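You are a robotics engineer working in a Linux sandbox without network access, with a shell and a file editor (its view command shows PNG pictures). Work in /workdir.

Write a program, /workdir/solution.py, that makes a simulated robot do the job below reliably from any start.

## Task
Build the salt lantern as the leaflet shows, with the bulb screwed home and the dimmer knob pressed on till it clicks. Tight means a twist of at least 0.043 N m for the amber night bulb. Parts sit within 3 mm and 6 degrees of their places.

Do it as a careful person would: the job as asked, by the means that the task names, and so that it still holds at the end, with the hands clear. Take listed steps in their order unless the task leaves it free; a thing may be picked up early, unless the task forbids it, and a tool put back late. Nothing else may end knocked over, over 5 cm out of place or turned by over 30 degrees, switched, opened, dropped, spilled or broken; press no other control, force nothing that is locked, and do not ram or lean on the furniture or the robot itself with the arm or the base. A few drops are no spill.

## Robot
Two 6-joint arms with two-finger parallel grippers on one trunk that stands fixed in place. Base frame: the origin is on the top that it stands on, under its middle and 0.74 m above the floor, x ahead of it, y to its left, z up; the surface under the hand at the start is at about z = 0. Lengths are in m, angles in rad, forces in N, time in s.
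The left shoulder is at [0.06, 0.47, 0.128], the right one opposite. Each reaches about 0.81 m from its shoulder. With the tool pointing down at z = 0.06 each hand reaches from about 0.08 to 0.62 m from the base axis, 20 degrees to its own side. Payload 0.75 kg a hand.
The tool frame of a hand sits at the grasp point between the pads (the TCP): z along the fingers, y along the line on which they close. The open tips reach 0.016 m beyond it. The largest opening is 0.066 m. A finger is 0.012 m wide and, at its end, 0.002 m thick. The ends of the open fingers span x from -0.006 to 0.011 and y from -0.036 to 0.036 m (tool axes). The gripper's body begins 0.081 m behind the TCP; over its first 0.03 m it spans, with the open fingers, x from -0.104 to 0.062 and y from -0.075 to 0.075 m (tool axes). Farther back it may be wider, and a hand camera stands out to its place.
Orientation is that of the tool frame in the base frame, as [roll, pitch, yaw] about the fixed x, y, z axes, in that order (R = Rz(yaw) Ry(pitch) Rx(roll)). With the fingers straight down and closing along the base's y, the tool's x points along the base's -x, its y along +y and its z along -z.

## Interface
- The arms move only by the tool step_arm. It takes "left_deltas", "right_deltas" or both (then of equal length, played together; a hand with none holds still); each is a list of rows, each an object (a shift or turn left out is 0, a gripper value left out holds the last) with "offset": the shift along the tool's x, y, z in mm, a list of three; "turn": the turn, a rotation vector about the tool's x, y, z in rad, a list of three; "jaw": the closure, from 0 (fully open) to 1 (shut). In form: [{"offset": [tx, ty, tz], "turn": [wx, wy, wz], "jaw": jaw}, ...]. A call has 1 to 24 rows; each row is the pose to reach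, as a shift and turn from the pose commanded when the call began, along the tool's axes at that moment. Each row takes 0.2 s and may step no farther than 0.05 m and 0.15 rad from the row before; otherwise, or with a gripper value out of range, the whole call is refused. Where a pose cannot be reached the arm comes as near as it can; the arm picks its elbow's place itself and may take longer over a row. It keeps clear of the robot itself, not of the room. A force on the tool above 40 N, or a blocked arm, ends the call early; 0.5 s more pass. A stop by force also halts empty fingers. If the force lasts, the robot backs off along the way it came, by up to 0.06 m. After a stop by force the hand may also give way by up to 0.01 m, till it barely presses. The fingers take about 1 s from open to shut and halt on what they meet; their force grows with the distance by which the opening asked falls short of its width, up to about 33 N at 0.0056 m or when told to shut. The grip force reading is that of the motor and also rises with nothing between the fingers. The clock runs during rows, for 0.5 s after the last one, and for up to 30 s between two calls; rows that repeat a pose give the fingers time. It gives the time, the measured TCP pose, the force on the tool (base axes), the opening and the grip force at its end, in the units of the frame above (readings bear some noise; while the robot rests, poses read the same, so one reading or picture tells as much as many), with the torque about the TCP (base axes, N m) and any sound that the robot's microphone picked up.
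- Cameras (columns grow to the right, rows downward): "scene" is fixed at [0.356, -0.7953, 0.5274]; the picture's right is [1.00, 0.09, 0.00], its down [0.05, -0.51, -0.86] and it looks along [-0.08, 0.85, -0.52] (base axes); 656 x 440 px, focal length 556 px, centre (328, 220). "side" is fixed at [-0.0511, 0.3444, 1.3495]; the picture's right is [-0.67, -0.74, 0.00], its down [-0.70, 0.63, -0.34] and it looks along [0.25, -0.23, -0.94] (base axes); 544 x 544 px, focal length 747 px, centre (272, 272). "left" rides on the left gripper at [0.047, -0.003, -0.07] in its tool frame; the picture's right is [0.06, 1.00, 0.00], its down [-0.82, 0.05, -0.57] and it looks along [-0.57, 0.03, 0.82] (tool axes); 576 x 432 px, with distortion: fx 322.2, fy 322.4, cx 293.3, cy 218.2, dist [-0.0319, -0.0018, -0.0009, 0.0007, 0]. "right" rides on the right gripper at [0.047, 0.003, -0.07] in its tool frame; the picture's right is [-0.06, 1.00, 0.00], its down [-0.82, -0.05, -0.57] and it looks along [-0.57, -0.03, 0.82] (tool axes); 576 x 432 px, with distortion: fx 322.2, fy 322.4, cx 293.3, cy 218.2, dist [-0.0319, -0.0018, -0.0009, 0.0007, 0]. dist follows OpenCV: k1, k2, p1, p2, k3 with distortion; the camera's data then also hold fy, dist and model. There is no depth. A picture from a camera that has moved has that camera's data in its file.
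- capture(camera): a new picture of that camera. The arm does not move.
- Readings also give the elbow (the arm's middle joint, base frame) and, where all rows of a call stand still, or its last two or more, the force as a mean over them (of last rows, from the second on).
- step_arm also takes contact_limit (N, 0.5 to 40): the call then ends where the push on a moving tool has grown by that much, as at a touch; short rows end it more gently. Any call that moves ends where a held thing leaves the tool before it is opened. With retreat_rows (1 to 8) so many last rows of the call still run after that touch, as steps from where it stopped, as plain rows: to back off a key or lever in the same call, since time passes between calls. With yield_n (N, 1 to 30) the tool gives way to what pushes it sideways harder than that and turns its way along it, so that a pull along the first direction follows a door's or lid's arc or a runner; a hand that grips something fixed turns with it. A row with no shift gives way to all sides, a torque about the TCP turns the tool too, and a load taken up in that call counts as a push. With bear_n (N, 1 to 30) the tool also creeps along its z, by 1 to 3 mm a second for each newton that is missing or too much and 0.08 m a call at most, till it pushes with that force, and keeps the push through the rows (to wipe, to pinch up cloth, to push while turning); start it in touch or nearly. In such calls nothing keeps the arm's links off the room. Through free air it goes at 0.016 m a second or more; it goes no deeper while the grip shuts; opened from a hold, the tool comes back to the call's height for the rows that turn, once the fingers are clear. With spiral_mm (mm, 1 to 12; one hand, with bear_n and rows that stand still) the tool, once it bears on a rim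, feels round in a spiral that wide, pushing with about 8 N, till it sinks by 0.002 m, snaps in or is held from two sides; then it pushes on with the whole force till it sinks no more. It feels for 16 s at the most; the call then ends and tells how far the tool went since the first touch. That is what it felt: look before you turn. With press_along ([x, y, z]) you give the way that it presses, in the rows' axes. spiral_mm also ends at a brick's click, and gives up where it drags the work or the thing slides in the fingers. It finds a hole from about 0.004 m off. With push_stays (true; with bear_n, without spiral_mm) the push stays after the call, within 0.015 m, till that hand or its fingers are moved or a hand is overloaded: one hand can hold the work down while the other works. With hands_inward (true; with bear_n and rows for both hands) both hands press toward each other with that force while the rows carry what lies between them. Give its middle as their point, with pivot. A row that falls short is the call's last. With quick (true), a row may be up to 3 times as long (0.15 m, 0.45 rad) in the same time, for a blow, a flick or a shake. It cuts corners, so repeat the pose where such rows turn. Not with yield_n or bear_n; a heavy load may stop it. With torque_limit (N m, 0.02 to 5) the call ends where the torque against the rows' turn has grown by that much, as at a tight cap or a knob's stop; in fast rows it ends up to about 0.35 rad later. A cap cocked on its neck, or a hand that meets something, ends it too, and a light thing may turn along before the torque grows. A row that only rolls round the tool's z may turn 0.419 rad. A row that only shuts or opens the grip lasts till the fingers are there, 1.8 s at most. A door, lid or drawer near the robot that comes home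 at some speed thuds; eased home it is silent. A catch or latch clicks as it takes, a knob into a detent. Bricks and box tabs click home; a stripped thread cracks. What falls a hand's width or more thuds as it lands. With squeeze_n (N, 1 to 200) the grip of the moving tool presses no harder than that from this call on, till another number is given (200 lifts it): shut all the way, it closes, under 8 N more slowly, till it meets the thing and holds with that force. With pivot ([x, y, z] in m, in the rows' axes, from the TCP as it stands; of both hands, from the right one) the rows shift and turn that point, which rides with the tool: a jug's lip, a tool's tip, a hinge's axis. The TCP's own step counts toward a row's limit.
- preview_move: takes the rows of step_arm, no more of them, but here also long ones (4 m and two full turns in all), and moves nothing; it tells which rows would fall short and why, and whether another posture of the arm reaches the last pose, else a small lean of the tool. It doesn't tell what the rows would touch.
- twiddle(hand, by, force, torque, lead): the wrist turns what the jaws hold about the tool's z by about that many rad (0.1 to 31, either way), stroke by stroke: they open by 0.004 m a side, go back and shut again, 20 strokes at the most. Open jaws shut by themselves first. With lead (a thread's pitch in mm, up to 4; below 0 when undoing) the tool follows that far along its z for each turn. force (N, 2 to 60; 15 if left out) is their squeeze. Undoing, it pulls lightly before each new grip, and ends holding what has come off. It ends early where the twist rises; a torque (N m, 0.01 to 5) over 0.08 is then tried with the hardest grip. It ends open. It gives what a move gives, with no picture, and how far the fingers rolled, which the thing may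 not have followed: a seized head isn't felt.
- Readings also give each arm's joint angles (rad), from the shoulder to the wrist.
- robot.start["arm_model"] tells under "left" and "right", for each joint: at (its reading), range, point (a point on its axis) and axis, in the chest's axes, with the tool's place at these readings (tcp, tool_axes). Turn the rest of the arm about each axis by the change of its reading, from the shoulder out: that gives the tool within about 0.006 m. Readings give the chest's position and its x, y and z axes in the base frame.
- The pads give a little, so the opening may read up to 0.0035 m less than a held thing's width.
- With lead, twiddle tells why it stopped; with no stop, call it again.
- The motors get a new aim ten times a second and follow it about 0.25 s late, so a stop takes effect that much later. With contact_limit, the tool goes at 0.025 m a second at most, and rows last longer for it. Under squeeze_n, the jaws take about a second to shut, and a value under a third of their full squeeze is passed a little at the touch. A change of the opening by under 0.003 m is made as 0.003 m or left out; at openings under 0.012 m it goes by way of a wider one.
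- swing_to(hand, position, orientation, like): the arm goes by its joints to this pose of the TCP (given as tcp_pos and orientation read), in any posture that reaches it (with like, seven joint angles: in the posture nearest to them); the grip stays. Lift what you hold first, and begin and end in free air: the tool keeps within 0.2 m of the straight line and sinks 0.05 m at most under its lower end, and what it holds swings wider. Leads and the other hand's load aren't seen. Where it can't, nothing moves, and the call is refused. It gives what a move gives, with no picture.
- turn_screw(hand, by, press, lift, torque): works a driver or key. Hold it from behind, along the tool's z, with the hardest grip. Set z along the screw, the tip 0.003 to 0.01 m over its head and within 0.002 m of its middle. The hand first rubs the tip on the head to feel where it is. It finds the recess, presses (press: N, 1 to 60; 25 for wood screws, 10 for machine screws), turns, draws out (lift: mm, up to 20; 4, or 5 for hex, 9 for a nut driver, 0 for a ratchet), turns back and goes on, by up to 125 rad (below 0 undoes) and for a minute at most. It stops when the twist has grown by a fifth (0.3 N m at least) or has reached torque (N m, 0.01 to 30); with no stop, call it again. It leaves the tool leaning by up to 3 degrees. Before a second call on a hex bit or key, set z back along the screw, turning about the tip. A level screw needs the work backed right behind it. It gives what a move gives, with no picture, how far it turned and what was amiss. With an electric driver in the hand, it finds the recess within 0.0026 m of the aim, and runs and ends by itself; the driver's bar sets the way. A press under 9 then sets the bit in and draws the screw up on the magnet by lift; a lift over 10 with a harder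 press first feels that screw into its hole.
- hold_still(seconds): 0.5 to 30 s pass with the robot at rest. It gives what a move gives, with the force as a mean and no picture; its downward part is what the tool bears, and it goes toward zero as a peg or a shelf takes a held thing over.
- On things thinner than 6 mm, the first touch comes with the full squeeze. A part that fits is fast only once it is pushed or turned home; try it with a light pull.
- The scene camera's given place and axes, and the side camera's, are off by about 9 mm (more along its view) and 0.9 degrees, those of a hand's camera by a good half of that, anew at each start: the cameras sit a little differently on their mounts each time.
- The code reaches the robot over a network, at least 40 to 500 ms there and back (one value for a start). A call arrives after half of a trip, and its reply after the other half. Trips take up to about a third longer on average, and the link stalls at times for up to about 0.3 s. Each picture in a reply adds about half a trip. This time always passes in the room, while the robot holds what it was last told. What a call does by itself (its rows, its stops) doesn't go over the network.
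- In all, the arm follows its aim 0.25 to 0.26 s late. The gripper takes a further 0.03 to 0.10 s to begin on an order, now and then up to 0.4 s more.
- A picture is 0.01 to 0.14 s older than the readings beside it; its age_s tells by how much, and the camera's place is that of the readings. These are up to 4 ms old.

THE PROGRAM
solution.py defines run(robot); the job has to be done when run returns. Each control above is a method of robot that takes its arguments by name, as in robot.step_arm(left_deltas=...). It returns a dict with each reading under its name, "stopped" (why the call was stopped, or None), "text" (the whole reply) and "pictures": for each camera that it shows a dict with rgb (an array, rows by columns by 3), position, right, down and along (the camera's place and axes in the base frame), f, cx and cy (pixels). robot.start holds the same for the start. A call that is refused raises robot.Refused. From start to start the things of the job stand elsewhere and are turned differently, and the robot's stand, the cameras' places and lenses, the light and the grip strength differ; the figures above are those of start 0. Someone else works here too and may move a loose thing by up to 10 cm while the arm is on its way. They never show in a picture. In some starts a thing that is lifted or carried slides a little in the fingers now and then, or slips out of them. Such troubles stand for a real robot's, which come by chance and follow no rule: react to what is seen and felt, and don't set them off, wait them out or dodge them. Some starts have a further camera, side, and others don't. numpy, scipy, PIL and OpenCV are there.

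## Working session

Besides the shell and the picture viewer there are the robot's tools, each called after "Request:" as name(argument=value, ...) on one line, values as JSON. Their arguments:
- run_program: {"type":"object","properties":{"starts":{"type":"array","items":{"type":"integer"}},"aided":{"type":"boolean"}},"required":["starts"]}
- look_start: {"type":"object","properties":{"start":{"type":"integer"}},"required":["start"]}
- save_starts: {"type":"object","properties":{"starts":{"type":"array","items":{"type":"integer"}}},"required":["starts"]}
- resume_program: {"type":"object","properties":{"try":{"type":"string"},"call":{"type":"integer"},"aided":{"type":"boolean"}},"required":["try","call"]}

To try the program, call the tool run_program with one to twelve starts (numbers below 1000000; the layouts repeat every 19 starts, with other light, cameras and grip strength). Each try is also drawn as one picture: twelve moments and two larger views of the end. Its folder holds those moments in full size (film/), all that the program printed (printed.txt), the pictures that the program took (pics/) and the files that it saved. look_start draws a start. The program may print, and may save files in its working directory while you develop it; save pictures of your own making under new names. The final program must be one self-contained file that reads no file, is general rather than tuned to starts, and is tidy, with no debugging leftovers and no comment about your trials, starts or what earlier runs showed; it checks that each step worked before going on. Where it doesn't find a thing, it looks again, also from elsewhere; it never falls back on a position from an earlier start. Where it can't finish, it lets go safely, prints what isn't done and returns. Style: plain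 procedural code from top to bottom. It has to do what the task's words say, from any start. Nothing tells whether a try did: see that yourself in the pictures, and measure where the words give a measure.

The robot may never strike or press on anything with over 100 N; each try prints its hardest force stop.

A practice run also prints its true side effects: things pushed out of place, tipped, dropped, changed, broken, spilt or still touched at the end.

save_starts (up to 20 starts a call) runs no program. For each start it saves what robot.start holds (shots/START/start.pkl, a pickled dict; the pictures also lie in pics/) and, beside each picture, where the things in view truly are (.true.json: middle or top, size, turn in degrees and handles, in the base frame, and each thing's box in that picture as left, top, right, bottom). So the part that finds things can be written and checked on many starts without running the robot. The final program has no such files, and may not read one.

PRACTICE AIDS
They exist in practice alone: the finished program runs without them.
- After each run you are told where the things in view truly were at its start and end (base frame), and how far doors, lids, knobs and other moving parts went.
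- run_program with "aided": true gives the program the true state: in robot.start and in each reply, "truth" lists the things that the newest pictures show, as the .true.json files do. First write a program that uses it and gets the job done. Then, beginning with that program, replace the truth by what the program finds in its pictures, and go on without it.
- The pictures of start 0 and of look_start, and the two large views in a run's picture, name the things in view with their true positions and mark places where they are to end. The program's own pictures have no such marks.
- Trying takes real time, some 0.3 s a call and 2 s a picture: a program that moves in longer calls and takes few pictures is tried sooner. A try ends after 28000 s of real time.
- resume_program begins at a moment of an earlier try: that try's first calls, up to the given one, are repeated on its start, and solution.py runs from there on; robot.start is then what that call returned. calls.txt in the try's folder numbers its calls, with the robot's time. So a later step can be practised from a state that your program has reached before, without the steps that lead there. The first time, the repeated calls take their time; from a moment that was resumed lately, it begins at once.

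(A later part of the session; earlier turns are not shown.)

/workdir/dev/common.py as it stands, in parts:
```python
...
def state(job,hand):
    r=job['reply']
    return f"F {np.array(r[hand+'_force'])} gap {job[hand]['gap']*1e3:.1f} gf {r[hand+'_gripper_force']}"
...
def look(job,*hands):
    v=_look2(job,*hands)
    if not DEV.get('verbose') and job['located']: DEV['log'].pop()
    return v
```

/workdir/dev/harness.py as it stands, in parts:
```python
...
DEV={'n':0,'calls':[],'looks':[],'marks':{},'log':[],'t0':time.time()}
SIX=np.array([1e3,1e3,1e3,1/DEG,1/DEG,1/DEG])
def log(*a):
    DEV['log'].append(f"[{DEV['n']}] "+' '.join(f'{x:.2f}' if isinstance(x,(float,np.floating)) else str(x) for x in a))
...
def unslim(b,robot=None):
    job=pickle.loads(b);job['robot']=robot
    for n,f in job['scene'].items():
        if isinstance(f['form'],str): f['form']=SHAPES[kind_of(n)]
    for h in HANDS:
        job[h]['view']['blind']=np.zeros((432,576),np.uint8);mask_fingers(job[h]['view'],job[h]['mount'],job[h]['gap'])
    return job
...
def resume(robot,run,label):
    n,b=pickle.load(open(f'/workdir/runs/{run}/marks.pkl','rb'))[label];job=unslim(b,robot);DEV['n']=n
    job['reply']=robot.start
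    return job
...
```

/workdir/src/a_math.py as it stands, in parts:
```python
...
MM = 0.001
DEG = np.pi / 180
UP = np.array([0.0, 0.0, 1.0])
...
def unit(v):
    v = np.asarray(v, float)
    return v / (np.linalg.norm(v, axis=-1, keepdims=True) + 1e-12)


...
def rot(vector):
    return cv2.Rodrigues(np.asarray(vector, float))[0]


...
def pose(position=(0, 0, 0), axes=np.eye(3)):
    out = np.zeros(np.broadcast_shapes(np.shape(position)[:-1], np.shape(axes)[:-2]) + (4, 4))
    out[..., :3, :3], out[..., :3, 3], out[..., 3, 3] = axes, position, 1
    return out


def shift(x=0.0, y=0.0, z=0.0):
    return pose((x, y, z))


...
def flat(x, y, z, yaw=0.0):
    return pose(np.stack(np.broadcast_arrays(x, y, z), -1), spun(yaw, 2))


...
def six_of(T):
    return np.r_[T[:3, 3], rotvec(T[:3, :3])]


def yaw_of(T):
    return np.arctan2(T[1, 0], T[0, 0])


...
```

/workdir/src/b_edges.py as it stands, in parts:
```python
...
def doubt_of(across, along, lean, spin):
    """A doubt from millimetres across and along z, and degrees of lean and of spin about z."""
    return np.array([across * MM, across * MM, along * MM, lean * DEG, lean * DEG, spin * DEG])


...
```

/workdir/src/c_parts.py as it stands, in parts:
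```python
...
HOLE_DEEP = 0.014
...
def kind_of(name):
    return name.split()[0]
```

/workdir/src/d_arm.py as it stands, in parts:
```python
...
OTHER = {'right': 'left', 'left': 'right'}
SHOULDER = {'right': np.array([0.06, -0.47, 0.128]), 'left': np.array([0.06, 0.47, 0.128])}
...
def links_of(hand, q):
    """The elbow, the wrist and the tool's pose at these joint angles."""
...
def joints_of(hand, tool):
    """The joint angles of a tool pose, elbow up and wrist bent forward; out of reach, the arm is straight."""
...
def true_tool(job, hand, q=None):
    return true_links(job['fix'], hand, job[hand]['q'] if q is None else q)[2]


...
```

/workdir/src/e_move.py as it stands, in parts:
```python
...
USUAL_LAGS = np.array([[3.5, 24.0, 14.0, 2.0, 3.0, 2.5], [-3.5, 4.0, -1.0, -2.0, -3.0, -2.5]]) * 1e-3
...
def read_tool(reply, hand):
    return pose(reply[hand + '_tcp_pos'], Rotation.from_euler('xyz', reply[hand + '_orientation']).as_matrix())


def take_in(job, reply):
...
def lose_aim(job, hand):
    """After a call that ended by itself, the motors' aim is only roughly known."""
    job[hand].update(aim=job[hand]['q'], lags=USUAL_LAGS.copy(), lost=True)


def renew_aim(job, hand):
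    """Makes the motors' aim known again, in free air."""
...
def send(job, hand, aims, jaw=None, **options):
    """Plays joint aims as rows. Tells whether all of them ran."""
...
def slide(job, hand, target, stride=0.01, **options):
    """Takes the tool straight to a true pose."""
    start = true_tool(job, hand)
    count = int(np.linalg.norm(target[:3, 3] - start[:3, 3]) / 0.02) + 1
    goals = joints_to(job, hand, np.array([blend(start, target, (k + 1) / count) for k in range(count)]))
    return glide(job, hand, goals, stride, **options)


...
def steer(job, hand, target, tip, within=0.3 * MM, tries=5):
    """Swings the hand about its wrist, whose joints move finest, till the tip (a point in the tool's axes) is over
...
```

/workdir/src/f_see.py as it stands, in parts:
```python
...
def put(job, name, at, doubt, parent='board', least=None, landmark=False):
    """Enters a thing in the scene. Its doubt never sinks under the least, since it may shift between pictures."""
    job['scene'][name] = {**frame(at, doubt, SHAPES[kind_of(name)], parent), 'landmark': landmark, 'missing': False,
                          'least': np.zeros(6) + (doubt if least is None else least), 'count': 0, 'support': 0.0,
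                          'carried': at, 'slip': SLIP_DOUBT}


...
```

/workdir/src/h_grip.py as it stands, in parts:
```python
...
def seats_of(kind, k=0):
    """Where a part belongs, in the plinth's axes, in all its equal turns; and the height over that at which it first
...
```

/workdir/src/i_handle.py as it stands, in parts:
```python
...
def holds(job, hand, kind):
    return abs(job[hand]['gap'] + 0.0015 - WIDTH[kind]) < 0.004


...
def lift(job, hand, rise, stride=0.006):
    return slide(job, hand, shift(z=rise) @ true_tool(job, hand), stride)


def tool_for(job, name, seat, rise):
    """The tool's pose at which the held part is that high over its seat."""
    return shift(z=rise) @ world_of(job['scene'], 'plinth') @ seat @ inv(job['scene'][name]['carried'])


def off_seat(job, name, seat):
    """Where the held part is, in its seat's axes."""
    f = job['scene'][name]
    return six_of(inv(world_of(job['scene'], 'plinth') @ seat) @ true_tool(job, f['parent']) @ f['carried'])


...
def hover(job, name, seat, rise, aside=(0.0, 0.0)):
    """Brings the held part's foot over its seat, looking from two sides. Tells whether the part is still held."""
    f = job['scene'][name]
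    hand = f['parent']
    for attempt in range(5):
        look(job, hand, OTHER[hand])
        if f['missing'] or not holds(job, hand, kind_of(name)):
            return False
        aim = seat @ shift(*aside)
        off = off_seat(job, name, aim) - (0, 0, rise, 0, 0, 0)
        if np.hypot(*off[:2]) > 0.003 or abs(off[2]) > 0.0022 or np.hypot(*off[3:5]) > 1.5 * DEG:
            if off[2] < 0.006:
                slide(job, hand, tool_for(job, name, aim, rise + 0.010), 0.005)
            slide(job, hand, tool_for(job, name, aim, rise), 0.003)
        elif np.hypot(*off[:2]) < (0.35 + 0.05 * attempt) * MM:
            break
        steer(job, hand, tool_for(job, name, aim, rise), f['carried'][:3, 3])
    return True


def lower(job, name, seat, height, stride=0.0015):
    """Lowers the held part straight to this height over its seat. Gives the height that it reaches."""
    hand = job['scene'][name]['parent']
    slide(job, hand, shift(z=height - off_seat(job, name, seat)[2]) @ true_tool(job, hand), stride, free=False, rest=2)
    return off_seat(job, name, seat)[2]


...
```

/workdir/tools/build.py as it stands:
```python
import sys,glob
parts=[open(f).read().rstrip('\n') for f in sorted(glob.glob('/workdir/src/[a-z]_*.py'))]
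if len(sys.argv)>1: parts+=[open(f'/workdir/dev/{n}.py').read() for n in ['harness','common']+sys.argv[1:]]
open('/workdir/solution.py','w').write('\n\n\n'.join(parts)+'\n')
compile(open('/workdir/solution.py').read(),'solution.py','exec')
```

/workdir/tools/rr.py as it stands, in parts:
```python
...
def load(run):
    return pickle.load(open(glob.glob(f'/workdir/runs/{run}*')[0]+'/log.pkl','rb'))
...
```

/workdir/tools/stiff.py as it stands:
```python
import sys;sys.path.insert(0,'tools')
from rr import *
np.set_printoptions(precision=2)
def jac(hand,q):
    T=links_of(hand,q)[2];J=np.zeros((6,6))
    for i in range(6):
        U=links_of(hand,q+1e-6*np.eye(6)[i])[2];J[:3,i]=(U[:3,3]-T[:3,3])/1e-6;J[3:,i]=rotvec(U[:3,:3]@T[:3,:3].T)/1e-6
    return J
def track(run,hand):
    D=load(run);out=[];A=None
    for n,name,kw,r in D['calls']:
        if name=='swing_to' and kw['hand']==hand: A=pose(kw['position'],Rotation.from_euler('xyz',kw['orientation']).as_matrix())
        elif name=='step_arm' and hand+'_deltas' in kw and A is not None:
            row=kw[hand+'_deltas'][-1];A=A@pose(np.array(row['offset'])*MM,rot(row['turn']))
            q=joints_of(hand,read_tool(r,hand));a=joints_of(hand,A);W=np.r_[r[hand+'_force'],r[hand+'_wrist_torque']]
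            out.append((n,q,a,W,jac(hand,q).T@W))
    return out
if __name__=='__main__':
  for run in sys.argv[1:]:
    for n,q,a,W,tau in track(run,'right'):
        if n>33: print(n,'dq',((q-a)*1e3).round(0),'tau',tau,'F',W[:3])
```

```bash
cd /workdir; cat > dev/e3.py <<'E'
def experiment(robot):
    job=resume(robot,'012_start0','post 1 near');sc=job['scene'];hand='right';arm=job[hand];arm['lags']=USUAL_LAGS.copy()
    lift(job,hand,.04);lift(job,hand,-.02,.003)
    def series(label,aims,rows=2):
        q0=arm['q'];a0=arm['aim'];out=[]
        for a in aims:
            send(job,hand,[a]*rows);out.append(((arm['q']-q0)*1e3)[[0,1,2,3,4]])
        log(label,'total aim',(a-a0)*1e3,'\n',np.array(out).T.round(0).astype(int))
    e=np.eye(6)*1e-3
    series('wrist 2',[arm['aim']+e[4]*2*k for k in range(1,13)])
    series('wrist back',[arm['aim']-e[4]*2*k for k in range(1,13)])
    series('wrist rows5',[arm['aim']+e[4]*2*k for k in range(1,13)],5)
    series('roll',[arm['aim']+e[3]*2*k for k in range(1,13)])
    series('last',[arm['aim']+e[5]*2*k for k in range(1,13)])
    A=links_of(hand,arm['aim'])[2];rad=unit((A[:3,3]-SHOULDER[hand])*(1,1,0))
    series('radial',[joints_of(hand,pose(rad*.0005*k)@A) for k in range(1,13)])
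    A=links_of(hand,arm['aim'])[2]
    series('down',[joints_of(hand,shift(z=-.001*k)@A) for k in range(1,13)])
    series('still',[arm['aim']]*6)
E
python3 tools/build.py e3
```

```text
(no output)
```

Request:
resume_program(try="012_start0", call=343, aided=true)

```text
start 0: the program ran to its end; ended at 568 s after 92 calls; force stops 0; side effects: lan post2 is still touched; picture: runs/013_start0/film.png
truly, at the start (base frame, m): lantern plinth middle [0.332, 0.027, 0.034], turned -90.0 degrees; brass reflector middle [0.2, -0.252, 0.011], turned 133.0 degrees; grooved post middle [0.364, -0.124, 0.069], turned -90.0 degrees; grooved post middle [0.363, -0.194, 0.069], turned -90.0 degrees; grooved post middle [0.434, -0.124, 0.069], turned -90.0 degrees; grooved post middle [0.433, -0.194, 0.069], turned -90.0 degrees; salt tile middle [0.276, 0.202, 0.056], turned -90.0 degrees; salt tile middle [0.326, 0.202, 0.056], turned -90.0 degrees; salt tile middle [0.376, 0.201, 0.056], turned -90.0 degrees; salt tile middle [0.426, 0.201, 0.056], turned -90.0 degrees; lantern roof middle [0.332, 0.362, 0.026], turned -90.0 degrees; salt dome middle [0.24, -0.346, 0.027], turned 77.0 degrees; amber night bulb middle [0.383, -0.273, 0.019], turned 68.0 degrees; brass dimmer knob middle [0.458, -0.324, 0.014], turned 37.0 degrees; project board middle [0.35, 0.026, 0.011], turned -90.0 degrees; lantern leaflet middle [0.614, 0.08, 0.133], turned -92.0 degrees
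truly, at the end (base frame, m): lantern plinth middle [0.332, 0.027, 0.034], turned -90.0 degrees; brass reflector middle [0.351, 0.026, 0.042], turned 29.0 degrees; grooved post middle [0.364, -0.124, 0.069], turned -90.0 degrees; grooved post middle [0.363, -0.194, 0.069], turned -90.0 degrees; grooved post middle [0.401, -0.024, 0.116], turned -92.0 degrees; grooved post middle [0.296, -0.027, 0.085], turned -180.0 degrees; salt tile middle [0.276, 0.202, 0.056], turned -90.0 degrees; salt tile middle [0.326, 0.202, 0.056], turned -90.0 degrees; salt tile middle [0.376, 0.201, 0.056], turned -90.0 degrees; salt tile middle [0.426, 0.201, 0.056], turned -90.0 degrees; lantern roof middle [0.332, 0.362, 0.026], turned -90.0 degrees; salt dome middle [0.24, -0.346, 0.027], turned 77.0 degrees; amber night bulb middle [0.37, -0.265, 0.019], turned 151.0 degrees; brass dimmer knob middle [0.254, 0.028, 0.045], turned 74.0 degrees; project board middle [0.35, 0.026, 0.011], turned -90.0 degrees; lantern leaflet middle [0.614, 0.08, 0.133], turned -92.0 degrees
```

```bash
cd /workdir; cat $(ls -d runs/* | tail -1)/log.txt
```

```text
[357] wrist 2 total aim [ 0.  0.  0.  0. 24.  0.] 
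 [[  0   0   0   0   0   1   1   1   0   0   0   0]
 [ -8  -8 -12  -8  -8 -11 -12 -12 -14 -14 -14 -15]
 [ 19  19  26   8   7  13  15  14  22  22  21  23]
 [  0   0   0   0   0  -1  -1  -1   0   0   0   0]
 [-11 -11 -13   4   5   1   0   1   1   1   2   1]]
[369] wrist back total aim [  0.   0.   0.   0. -24.   0.] 
 [[  0   0   0   1   0   1   1   1   1   1   0   0]
 [ -1  -1  -2  -3  -2  -3  -1  -4  -4  -1  -2  -4]
 [  1   0  -2   0 -15 -13  -8  -5  -7 -13 -16 -13]
 [  0   0   0  -2   0  -2  -2  -2  -2  -2   0  -2]
 [  0   1   4   2   9   7   0  -3  -1   2   0  -6]]
[381] wrist rows5 total aim [ 0.  0.  0.  0. 24.  0.] 
 [[ 0  0  0  0  0  0  0  0  0  0  0  0]
 [-1  0  0  0 -1 -1 -2 -1  0 -3 -3 -2]
 [ 1  6 -7 -7 -1 11 11  6  3  8  7  5]
 [ 0  0  1  1  0  1  1  1  1  0  0  1]
 [ 0 -3 12 12  9  4  4 15 17 13 14 17]]
[393] roll total aim [ 0.  0.  0. 24.  0.  0.] 
 [[  0   1   1   1   1   1   1   1   1   1   1   1]
 [ -2   1   1   1   1  -4  -4  -1  -1  -2  -1   0]
 [  2  -3  -3  -3  -3   6   5  -1  -1   1   0 -16]
 [ -1   2   2   4   4   8   8  11  11  14  14  23]
 [  1   5   5   4   4  -2  -2   3   3   2   2  14]]
[405] last total aim [ 0.  0.  0.  0.  0. 24.] 
 [[ 0  0  0  0  1  1  1  1  1  1  1  1]
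 [-1 -1 -1 -1 -2 -2 -2 -1 -3 -1 -1 -1]
 [ 1  2  3  3  6  6  7  4  8  5  4  4]
 [ 0  0  0 -1 -1 -1 -1 -1 -2 -2 -2 -2]
 [-1 -1 -2 -3 -5 -5 -6 -4 -7 -5 -4 -5]]
[417] radial total aim [  0.4  49.4 -91.1   0.5  41.5   4.6] 
 [[  0  -1   0   1   0   0  -1  -1  -1   0   0   0]
 [  0   1   0   7  15  15  18  19  26  25  34  34]
 [  1 -11  -8 -22 -34 -34 -40 -40 -54 -51 -68 -68]
 [  0   1  -1  -1   3   3   4   4   4   3   3   3]
 [  0   5   3  10  16  16  17  17  23  21  29  29]]
[429] down total aim [  0.  -23.5  84.5  -0.7 -60.8  -6.1] 
 [[ -1   0   0   0   0   0  -1   0   0  -1  -1  -1]
 [  2   3   3   1   2   3   3   1   1   0  -1  -1]
 [ -3  -5   0  10  22  20  22  35  37  53  59  59]
 [  2   2   1   0   0   0   1   0   0   2   2   2]
 [  2   3  -3 -12 -16 -16 -18 -28 -31 -39 -44 -44]]
[435] still total aim [0. 0. 0. 0. 0. 0.] 
 [[ 0  0  0  0  0  0]
 [ 0  0  0 -1 -1 -1]
 [ 0 -1 -1  2  2  2]
 [ 0  0  0 -2 -2 -2]
 [ 0  0  0 -2 -2 -2]]
[435] END cpu 1.03
```

```bash
cd /workdir; cat > /tmp/s.py <<'E'
import sys;sys.path.insert(0,'tools')
from stiff import *
D=load('013_start0');job=unslim(pickle.load(open('runs/012_start0/marks.pkl','rb'))['post 1 near'][1]);A=links_of('right',job['right']['aim'])[2]
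rows=[]
for n,name,kw,r in D['calls']:
    row=kw['right_deltas'][-1];A=A@pose(np.array(row['offset'])*MM,rot(row['turn']));T=read_tool(r,'right')
    rows.append(np.r_[n,A[:3,3]*1e3,np.degrees(Rotation.from_matrix(A[:3,:3]).as_euler('xyz')),T[:3,3]*1e3,np.degrees(r['right_orientation']),row['offset']])
np.set_printoptions(precision=2,linewidth=200,suppress=True)
R=np.array(rows);R[:,4]%=360;R[:,10]%=360
for r in R[2:14].tolist()+R[26:50].tolist()+R[62:86].tolist(): print(int(r[0]),'aim',' '.join(f'{x:7.2f}' for x in r[1:7]),' got',' '.join(f'{x:6.1f}' for x in r[7:13]))
E
python3 /tmp/s.py
```

```text
346 aim  408.27  -29.64  183.71  178.38   -8.76   89.92  got  408.3  -29.3  159.1  179.9   -6.8   89.4
347 aim  408.02  -29.95  183.65  178.45   -8.67   89.91  got  408.2  -29.3  159.3  179.9   -6.8   89.4
348 aim  407.77  -30.25  183.60  178.52   -8.58   89.91  got  407.8  -29.8  159.6  179.9   -6.8   89.4
349 aim  407.52  -30.56  183.55  178.60   -8.49   89.91  got  407.4  -30.3  162.3  180.0   -6.6   89.7
350 aim  407.27  -30.86  183.50  178.67   -8.40   89.91  got  407.4  -30.3  162.6  180.0   -6.6   89.7
351 aim  407.02  -31.17  183.44  178.74   -8.31   89.90  got  407.2  -30.5  162.7  179.9   -6.6   89.7
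352 aim  406.76  -31.48  183.39  178.81   -8.22   89.90  got  407.1  -30.6  162.8  179.9   -6.6   89.7
353 aim  406.51  -31.78  183.35  178.89   -8.14   89.90  got  407.0  -30.6  163.0  179.9   -6.6   89.7
354 aim  406.26  -32.09  183.30  178.96   -8.05   89.90  got  406.3  -31.5  161.2  180.2   -6.4   89.7
355 aim  406.01  -32.39  183.25  179.03   -7.96   89.90  got  406.2  -31.6  161.5  180.2   -6.4   89.7
356 aim  405.75  -32.70  183.20  179.10   -7.87   89.90  got  406.2  -31.6  161.7  180.2   -6.4   89.7
357 aim  405.50  -33.01  183.16  179.18   -7.78   89.89  got  406.2  -31.7  161.6  180.2   -6.4   89.7
370 aim  408.27  -29.64  183.71  178.38   -8.76   89.92  got  408.2  -29.5  168.0  179.3   -7.4   89.8
371 aim  408.02  -29.95  183.65  178.45   -8.67   89.91  got  408.0  -29.6  166.2  179.4   -7.3   89.8
372 aim  407.77  -30.25  183.60  178.52   -8.58   89.91  got  407.3  -30.3  169.8  179.5   -7.2   89.8
373 aim  407.52  -30.56  183.55  178.60   -8.49   89.91  got  407.3  -30.3  169.8  179.5   -7.2   89.8
374 aim  407.27  -30.86  183.50  178.67   -8.40   89.91  got  407.2  -30.7  168.9  179.5   -7.1   89.8
375 aim  407.02  -31.17  183.44  178.74   -8.31   89.90  got  406.6  -31.2  165.3  179.8   -6.8   89.7
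376 aim  406.76  -31.48  183.39  178.81   -8.22   89.90  got  406.5  -31.2  165.5  179.8   -6.8   89.7
377 aim  406.51  -31.78  183.35  178.89   -8.14   89.90  got  405.5  -32.2  166.4  180.0   -6.5   89.8
378 aim  406.26  -32.09  183.30  178.96   -8.05   89.90  got  405.5  -32.2  166.8  180.0   -6.5   89.8
379 aim  406.01  -32.39  183.25  179.03   -7.96   89.90  got  405.6  -32.3  167.1  179.9   -6.6   89.8
380 aim  405.75  -32.70  183.20  179.10   -7.87   89.90  got  405.6  -32.3  167.2  179.9   -6.6   89.8
381 aim  405.50  -33.01  183.16  179.18   -7.78   89.89  got  405.4  -32.6  167.3  180.0   -6.5   89.8
382 aim  405.19  -32.76  183.19  179.26   -7.85   89.91  got  405.0  -33.1  167.6  180.0   -6.4   89.8
383 aim  404.89  -32.51  183.22  179.35   -7.92   89.92  got  404.6  -32.4  167.5  180.2   -6.5   89.8
384 aim  404.58  -32.26  183.25  179.44   -7.99   89.93  got  404.6  -32.4  167.5  180.2   -6.5   89.8
385 aim  404.27  -32.01  183.28  179.52   -8.07   89.95  got  404.1  -32.0  167.6  180.3   -6.6   89.8
386 aim  403.96  -31.76  183.31  179.61   -8.14   89.96  got  404.1  -32.0  167.7  180.3   -6.6   89.8
387 aim  403.65  -31.52  183.35  179.70   -8.21   89.97  got  403.3  -31.7  167.9  180.4   -6.8   89.8
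388 aim  403.34  -31.27  183.38  179.78   -8.28   89.98  got  403.3  -31.6  167.9  180.4   -6.8   89.8
389 aim  403.03  -31.02  183.42  179.87   -8.35   90.00  got  402.8  -31.2  168.1  180.6   -6.9   89.8
390 aim  402.73  -30.77  183.45  179.96   -8.42   90.01  got  402.8  -31.2  168.2  180.6   -6.9   89.8
391 aim  402.42  -30.53  183.49  180.04   -8.50   90.02  got  402.3  -30.8  168.0  180.7   -7.0   89.8
392 aim  402.11  -30.28  183.53  180.13   -8.57   90.03  got  402.3  -30.7  168.1  180.7   -7.0   89.8
393 aim  401.80  -30.03  183.57  180.22   -8.64   90.05  got  401.1  -29.9  172.1  181.0   -7.4   89.9
406 aim  402.11  -29.64  183.57  180.43   -8.63   88.65  got  401.1  -29.5  171.5  181.0   -7.4   88.6
407 aim  402.41  -29.24  183.57  180.43   -8.63   88.65  got  401.6  -29.2  174.2  180.9   -7.6   88.6
408 aim  402.72  -28.85  183.57  180.43   -8.63   88.65  got  401.6  -29.1  174.2  180.8   -7.6   88.6
409 aim  403.03  -28.45  183.57  180.43   -8.63   88.65  got  402.0  -28.3  174.5  180.8   -7.6   88.6
410 aim  403.33  -28.06  183.57  180.43   -8.63   88.65  got  402.4  -27.5  173.7  181.0   -7.7   88.6
411 aim  403.64  -27.66  183.57  180.43   -8.63   88.65  got  402.4  -27.5  173.7  181.0   -7.7   88.6
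412 aim  403.95  -27.27  183.57  180.43   -8.63   88.65  got  402.8  -27.0  173.4  181.0   -7.7   88.7
413 aim  404.25  -26.87  183.57  180.43   -8.63   88.65  got  402.8  -27.0  173.5  181.0   -7.7   88.7
414 aim  404.56  -26.48  183.57  180.43   -8.63   88.65  got  403.4  -26.3  173.5  181.0   -7.7   88.7
415 aim  404.87  -26.08  183.57  180.43   -8.63   88.65  got  403.5  -26.3  173.5  180.9   -7.7   88.7
416 aim  405.17  -25.69  183.57  180.43   -8.63   88.65  got  404.1  -25.4  173.5  180.9   -7.7   88.7
417 aim  405.48  -25.29  183.57  180.43   -8.63   88.65  got  404.1  -25.4  173.5  180.9   -7.7   88.7
418 aim  405.48  -25.29  182.57  180.43   -8.63   88.65  got  404.2  -25.3  173.0  181.0   -7.7   88.7
419 aim  405.48  -25.29  181.57  180.43   -8.63   88.65  got  404.2  -25.2  173.1  181.0   -7.7   88.7
420 aim  405.48  -25.29  180.57  180.43   -8.63   88.65  got  404.4  -24.6  172.1  180.9   -7.8   88.7
421 aim  405.48  -25.29  179.57  180.43   -8.63   88.65  got  404.8  -24.6  170.1  180.9   -7.8   88.6
422 aim  405.48  -25.29  178.57  180.43   -8.63   88.65  got  404.4  -25.1  165.8  181.2   -7.4   88.5
423 aim  405.48  -25.29  177.57  180.43   -8.63   88.65  got  404.5  -25.0  165.7  181.2   -7.4   88.5
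424 aim  405.48  -25.29  176.57  180.43   -8.63   88.65  got  404.7  -24.8  165.6  181.2   -7.5   88.5
425 aim  405.48  -25.29  175.57  180.43   -8.63   88.65  got  404.7  -24.8  162.8  181.2   -7.4   88.5
426 aim  405.48  -25.29  174.57  180.43   -8.63   88.65  got  404.8  -24.5  161.7  181.2   -7.4   88.5
427 aim  405.48  -25.29  173.57  180.43   -8.63   88.65  got  404.5  -25.1  157.9  181.5   -7.2   88.4
428 aim  405.48  -25.29  172.57  180.43   -8.63   88.65  got  404.5  -24.9  156.5  181.5   -7.2   88.4
429 aim  405.48  -25.29  171.57  180.43   -8.63   88.65  got  404.5  -24.9  156.5  181.5   -7.2   88.4
```

```bash
cd /workdir
python3 - <<'E'
s=open('src/i_handle.py').read()
a=s.index("    for attempt in range(5):\n        look(job, hand, OTHER[hand])");b=s.index("def lower(")
s=s[:a]+'''    for attempt in range(4):
        look(job, hand, OTHER[hand])
        if f['missing'] or not holds(job, hand, kind_of(name)):
            return False
        aim = seat @ shift(*aside)
        off = off_seat(job, name, aim) - (0, 0, rise, 0, 0, 0)
        if np.hypot(*off[:2]) > 0.004 or abs(off[2]) > 0.005 or np.hypot(*off[3:5]) > 2 * DEG:
            slide(job, hand, tool_for(job, name, aim, rise), 0.003)
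        elif np.hypot(*off[:2]) < 0.7 * MM:
            break
        steer(job, hand, tool_for(job, name, aim, rise), f['carried'][:3, 3], 0.5 * MM, 3)
    return True


'''+s[b:]
open('src/i_handle.py','w').write(s)
E
cat >> dev/common.py <<'E'
def spiral(job,name,seat,mm=4,bear=8,rows=4):
    hand=job['scene'][name]['parent'];T=links_of(hand,job[hand]['q'])[2];t0=job['reply']['time']
    along=(true_tool(job,hand)[:3,:3].T@-UP).tolist()
    take_in(job,job['robot'].step_arm(**{hand+'_deltas':[{}]*rows},bear_n=bear,spiral_mm=mm,press_along=along));lose_aim(job,hand)
    log('SPIRAL',job['reply']['time']-t0,off_seat(job,name,seat)*SIX,state(job,hand))
E
cat > dev/e3.py <<'E'
def experiment(robot):
    job=resume(robot,'012_start0','post 1 near');sc=job['scene'];hand='right';arm=job[hand];arm['lags']=USUAL_LAGS.copy();name='post 1'
    at=sc['plinth']['at'];put(job,'plinth',flat(at[0,3],at[1,3],.036,yaw_of(at)),doubt_of(1.2,0,0,.6),landmark=True)
    seat=seats_of('post',1)[0][0];entry=HOLE_DEEP
    for aside in((0,0),(1.5,0),(0,1.5),(-1.5,-1.5),(2,-2)):
        n=DEV['n'];hover(job,name,seat,entry+.007,np.array(aside)*MM);log('hover',aside,DEV['n']-n,off_seat(job,name,seat)*SIX,'held',six_of(job['G']@sc[name]['at'])*SIX)
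        lower(job,name,seat,entry-.001);log('touch',off_seat(job,name,seat)*SIX,state(job,hand))
        spiral(job,name,seat)
        look(job,hand,'left');log('seen',off_seat(job,name,seat)*SIX,'plinth',six_of(sc['plinth']['at'])*SIX)
        lift(job,hand,.03);renew_aim(job,hand)
E
python3 tools/build.py e3
```

```text
(no output)
```

Request:
resume_program(try="012_start0", call=343, aided=true)

```text
start 0: the program ran to its end; ended at 654 s after 128 calls; force stops 0; side effects: lan post2 is still touched; lan post2 does not stay where it was left; picture: runs/014_start0/film.png
truly, at the start (base frame, m): lantern plinth middle [0.332, 0.027, 0.034], turned -90.0 degrees; brass reflector middle [0.2, -0.252, 0.011], turned 133.0 degrees; grooved post middle [0.364, -0.124, 0.069], turned -90.0 degrees; grooved post middle [0.363, -0.194, 0.069], turned -90.0 degrees; grooved post middle [0.434, -0.124, 0.069], turned -90.0 degrees; grooved post middle [0.433, -0.194, 0.069], turned -90.0 degrees; salt tile middle [0.276, 0.202, 0.056], turned -90.0 degrees; salt tile middle [0.326, 0.202, 0.056], turned -90.0 degrees; salt tile middle [0.376, 0.201, 0.056], turned -90.0 degrees; salt tile middle [0.426, 0.201, 0.056], turned -90.0 degrees; lantern roof middle [0.332, 0.362, 0.026], turned -90.0 degrees; salt dome middle [0.24, -0.346, 0.027], turned 77.0 degrees; amber night bulb middle [0.383, -0.273, 0.019], turned 68.0 degrees; brass dimmer knob middle [0.458, -0.324, 0.014], turned 37.0 degrees; project board middle [0.35, 0.026, 0.011], turned -90.0 degrees; lantern leaflet middle [0.614, 0.08, 0.133], turned -92.0 degrees
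truly, at the end (base frame, m): lantern plinth middle [0.333, 0.026, 0.034], turned -90.0 degrees; brass reflector middle [0.352, 0.026, 0.042], turned 29.0 degrees; grooved post middle [0.364, -0.124, 0.069], turned -90.0 degrees; grooved post middle [0.364, -0.194, 0.069], turned -90.0 degrees; grooved post middle [0.42, -0.052, 0.12], turned -87.0 degrees; grooved post middle [0.296, -0.028, 0.085], turned -180.0 degrees; salt tile middle [0.276, 0.202, 0.056], turned -90.0 degrees; salt tile middle [0.326, 0.201, 0.056], turned -90.0 degrees; salt tile middle [0.376, 0.201, 0.056], turned -90.0 degrees; salt tile middle [0.426, 0.201, 0.056], turned -90.0 degrees; lantern roof middle [0.332, 0.361, 0.026], turned -90.0 degrees; salt dome middle [0.241, -0.346, 0.027], turned 77.0 degrees; amber night bulb middle [0.37, -0.266, 0.019], turned 151.0 degrees; brass dimmer knob middle [0.254, 0.027, 0.045], turned 74.0 degrees; project board middle [0.35, 0.026, 0.011], turned -90.0 degrees; lantern leaflet middle [0.614, 0.08, 0.133], turned -92.0 degrees
```

```bash
cd /workdir; cat $(ls -d runs/* | tail -1)/log.txt
```

```text
[363] hover (0, 0) 20 [ 0.   0.7 22.5  0.1 -0.   0.1] held [-0.8  1.   0.8  0.2  0.4 -0.7]
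[364] touch [-1.2 -1.1 13.7  0.   0.1 -0.1] F [2.7 4.4 3.9] gap 25.0 gf 32.7
[365] SAYS step_arm None the right tool went since the first touch: [0.0, -0.0053, -0.0022]
[365] SPIRAL 17.80 [ 0.8 -1.1 11.3  2.  -0.9  1.4] F [ 0.5  5.4 10. ] gap 25.2 gf 33.7
[367] seen [ 0.2 -5.5 13.2 -0.   0.   1.4] plinth [  0.4  -0.3  36.    0.    0.  -89.9]
[388] hover (1.5, 0) 19 [-0.1 -1.3 21.5 -0.5  0.2 -0.2] held [-2.4 -2.3  3.2 -1.9  1.4 -1.1]
[389] touch [ 0.  -2.4 13.5 -0.7  0.1 -0.1] F [3.  3.8 5.2] gap 25.2 gf 33.0
[390] SAYS step_arm None the right tool went since the first touch: [0.0054, -0.0107, -0.0011]
[390] SPIRAL 11.30 [ 6.3 -9.1 12.5  1.4 -0.5  1. ] F [0.4 6.5 9.4] gap 25.2 gf 33.5
[392] seen [  6.4 -12.2  13.3   0.3   0.1   1.3] plinth [  0.5  -0.4  36.    0.    0.  -89.9]
[415] hover (0, 1.5) 21 [-0.3  0.2 22.1 -0.7  0.1 -0.3] held [-3.5 -4.1  4.7 -3.   2.  -0.8]
[416] touch [-0.5  0.9 12.6 -0.5  0.1 -0.2] F [1.  1.3 1.6] gap 25.2 gf 32.9
[417] SAYS step_arm None the right tool went since the first touch: [-0.0007, -0.0021, -0.0017]
[417] SPIRAL 17.90 [-0.7  1.4 -1.9  0.6 -0.4 -1.1] F [-3.5 -3.1  7.2] gap 25.2 gf 33.1
[419] seen [ 0.3  0.1 -0.4  0.7 -0.6 -1. ] plinth [  0.5  -0.6  36.    0.    0.  -89.9]
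[443] hover (-1.5, -1.5) 22 [-1.5 -1.  22.2 -0.3 -0.2  0.1] held [-2.3 -4.3  6.5 -2.9  1.4 -0.6]
[444] touch [-1.6  0.2 14.8  0.  -0.2 -0.1] F [2.3 2.8 1.3] gap 25.2 gf 33.0
[445] SAYS step_arm None the right tool went since the first touch: [0.0, -0.0005, -0.0016]
[445] SPIRAL 18.30 [-0.3  3.8 -1.7  1.8 -0.8  0.9] F [-2.5 -1.6  8.4] gap 25.2 gf 33.1
[447] seen [ 0.4  0.3 -0.2  0.3 -0.9 -0.2] plinth [  0.6  -0.6  36.    0.    0.  -89.8]
[465] hover (2, -2) 16 [ 1.8 -2.4 19.8  0.2  0.5  0.1] held [-2.  -5.2  8.4 -3.6  1.  -2.3]
[466] touch [-0.3  0.5 13.6  0.3  0.5  0.6] F [-1.   0.6  5. ] gap 25.0 gf 33.2
[467] SAYS step_arm None the right tool went since the first touch: [0.0167, -0.0208, -0.0005]
[467] SPIRAL 12.10 [ 17.5 -19.6  13.3   0.8  -0.2   1.1] F [ 2.2  2.3 10.7] gap 25.2 gf 32.9
[469] seen [ 18.9 -22.6  13.3  -0.7  -0.2   1.8] plinth [  0.6  -0.8  36.    0.    0.  -89.9]
[471] END cpu 10.71
```

```bash
cd /workdir; ls; wc -l src/*.py dev/*.py
```

```text
dev
pics
runs
shots
solution.py
src
start0
tools
v
   89 src/a_math.py
  369 src/b_edges.py
  103 src/c_parts.py
  161 src/d_arm.py
  226 src/e_move.py
  281 src/f_see.py
  165 src/g_find.py
  100 src/h_grip.py
  104 src/i_handle.py
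   39 dev/common.py
   25 dev/e1.py
   26 dev/e2.py
   10 dev/e3.py
   32 dev/e4.py
   58 dev/harness.py
 1788 total
```

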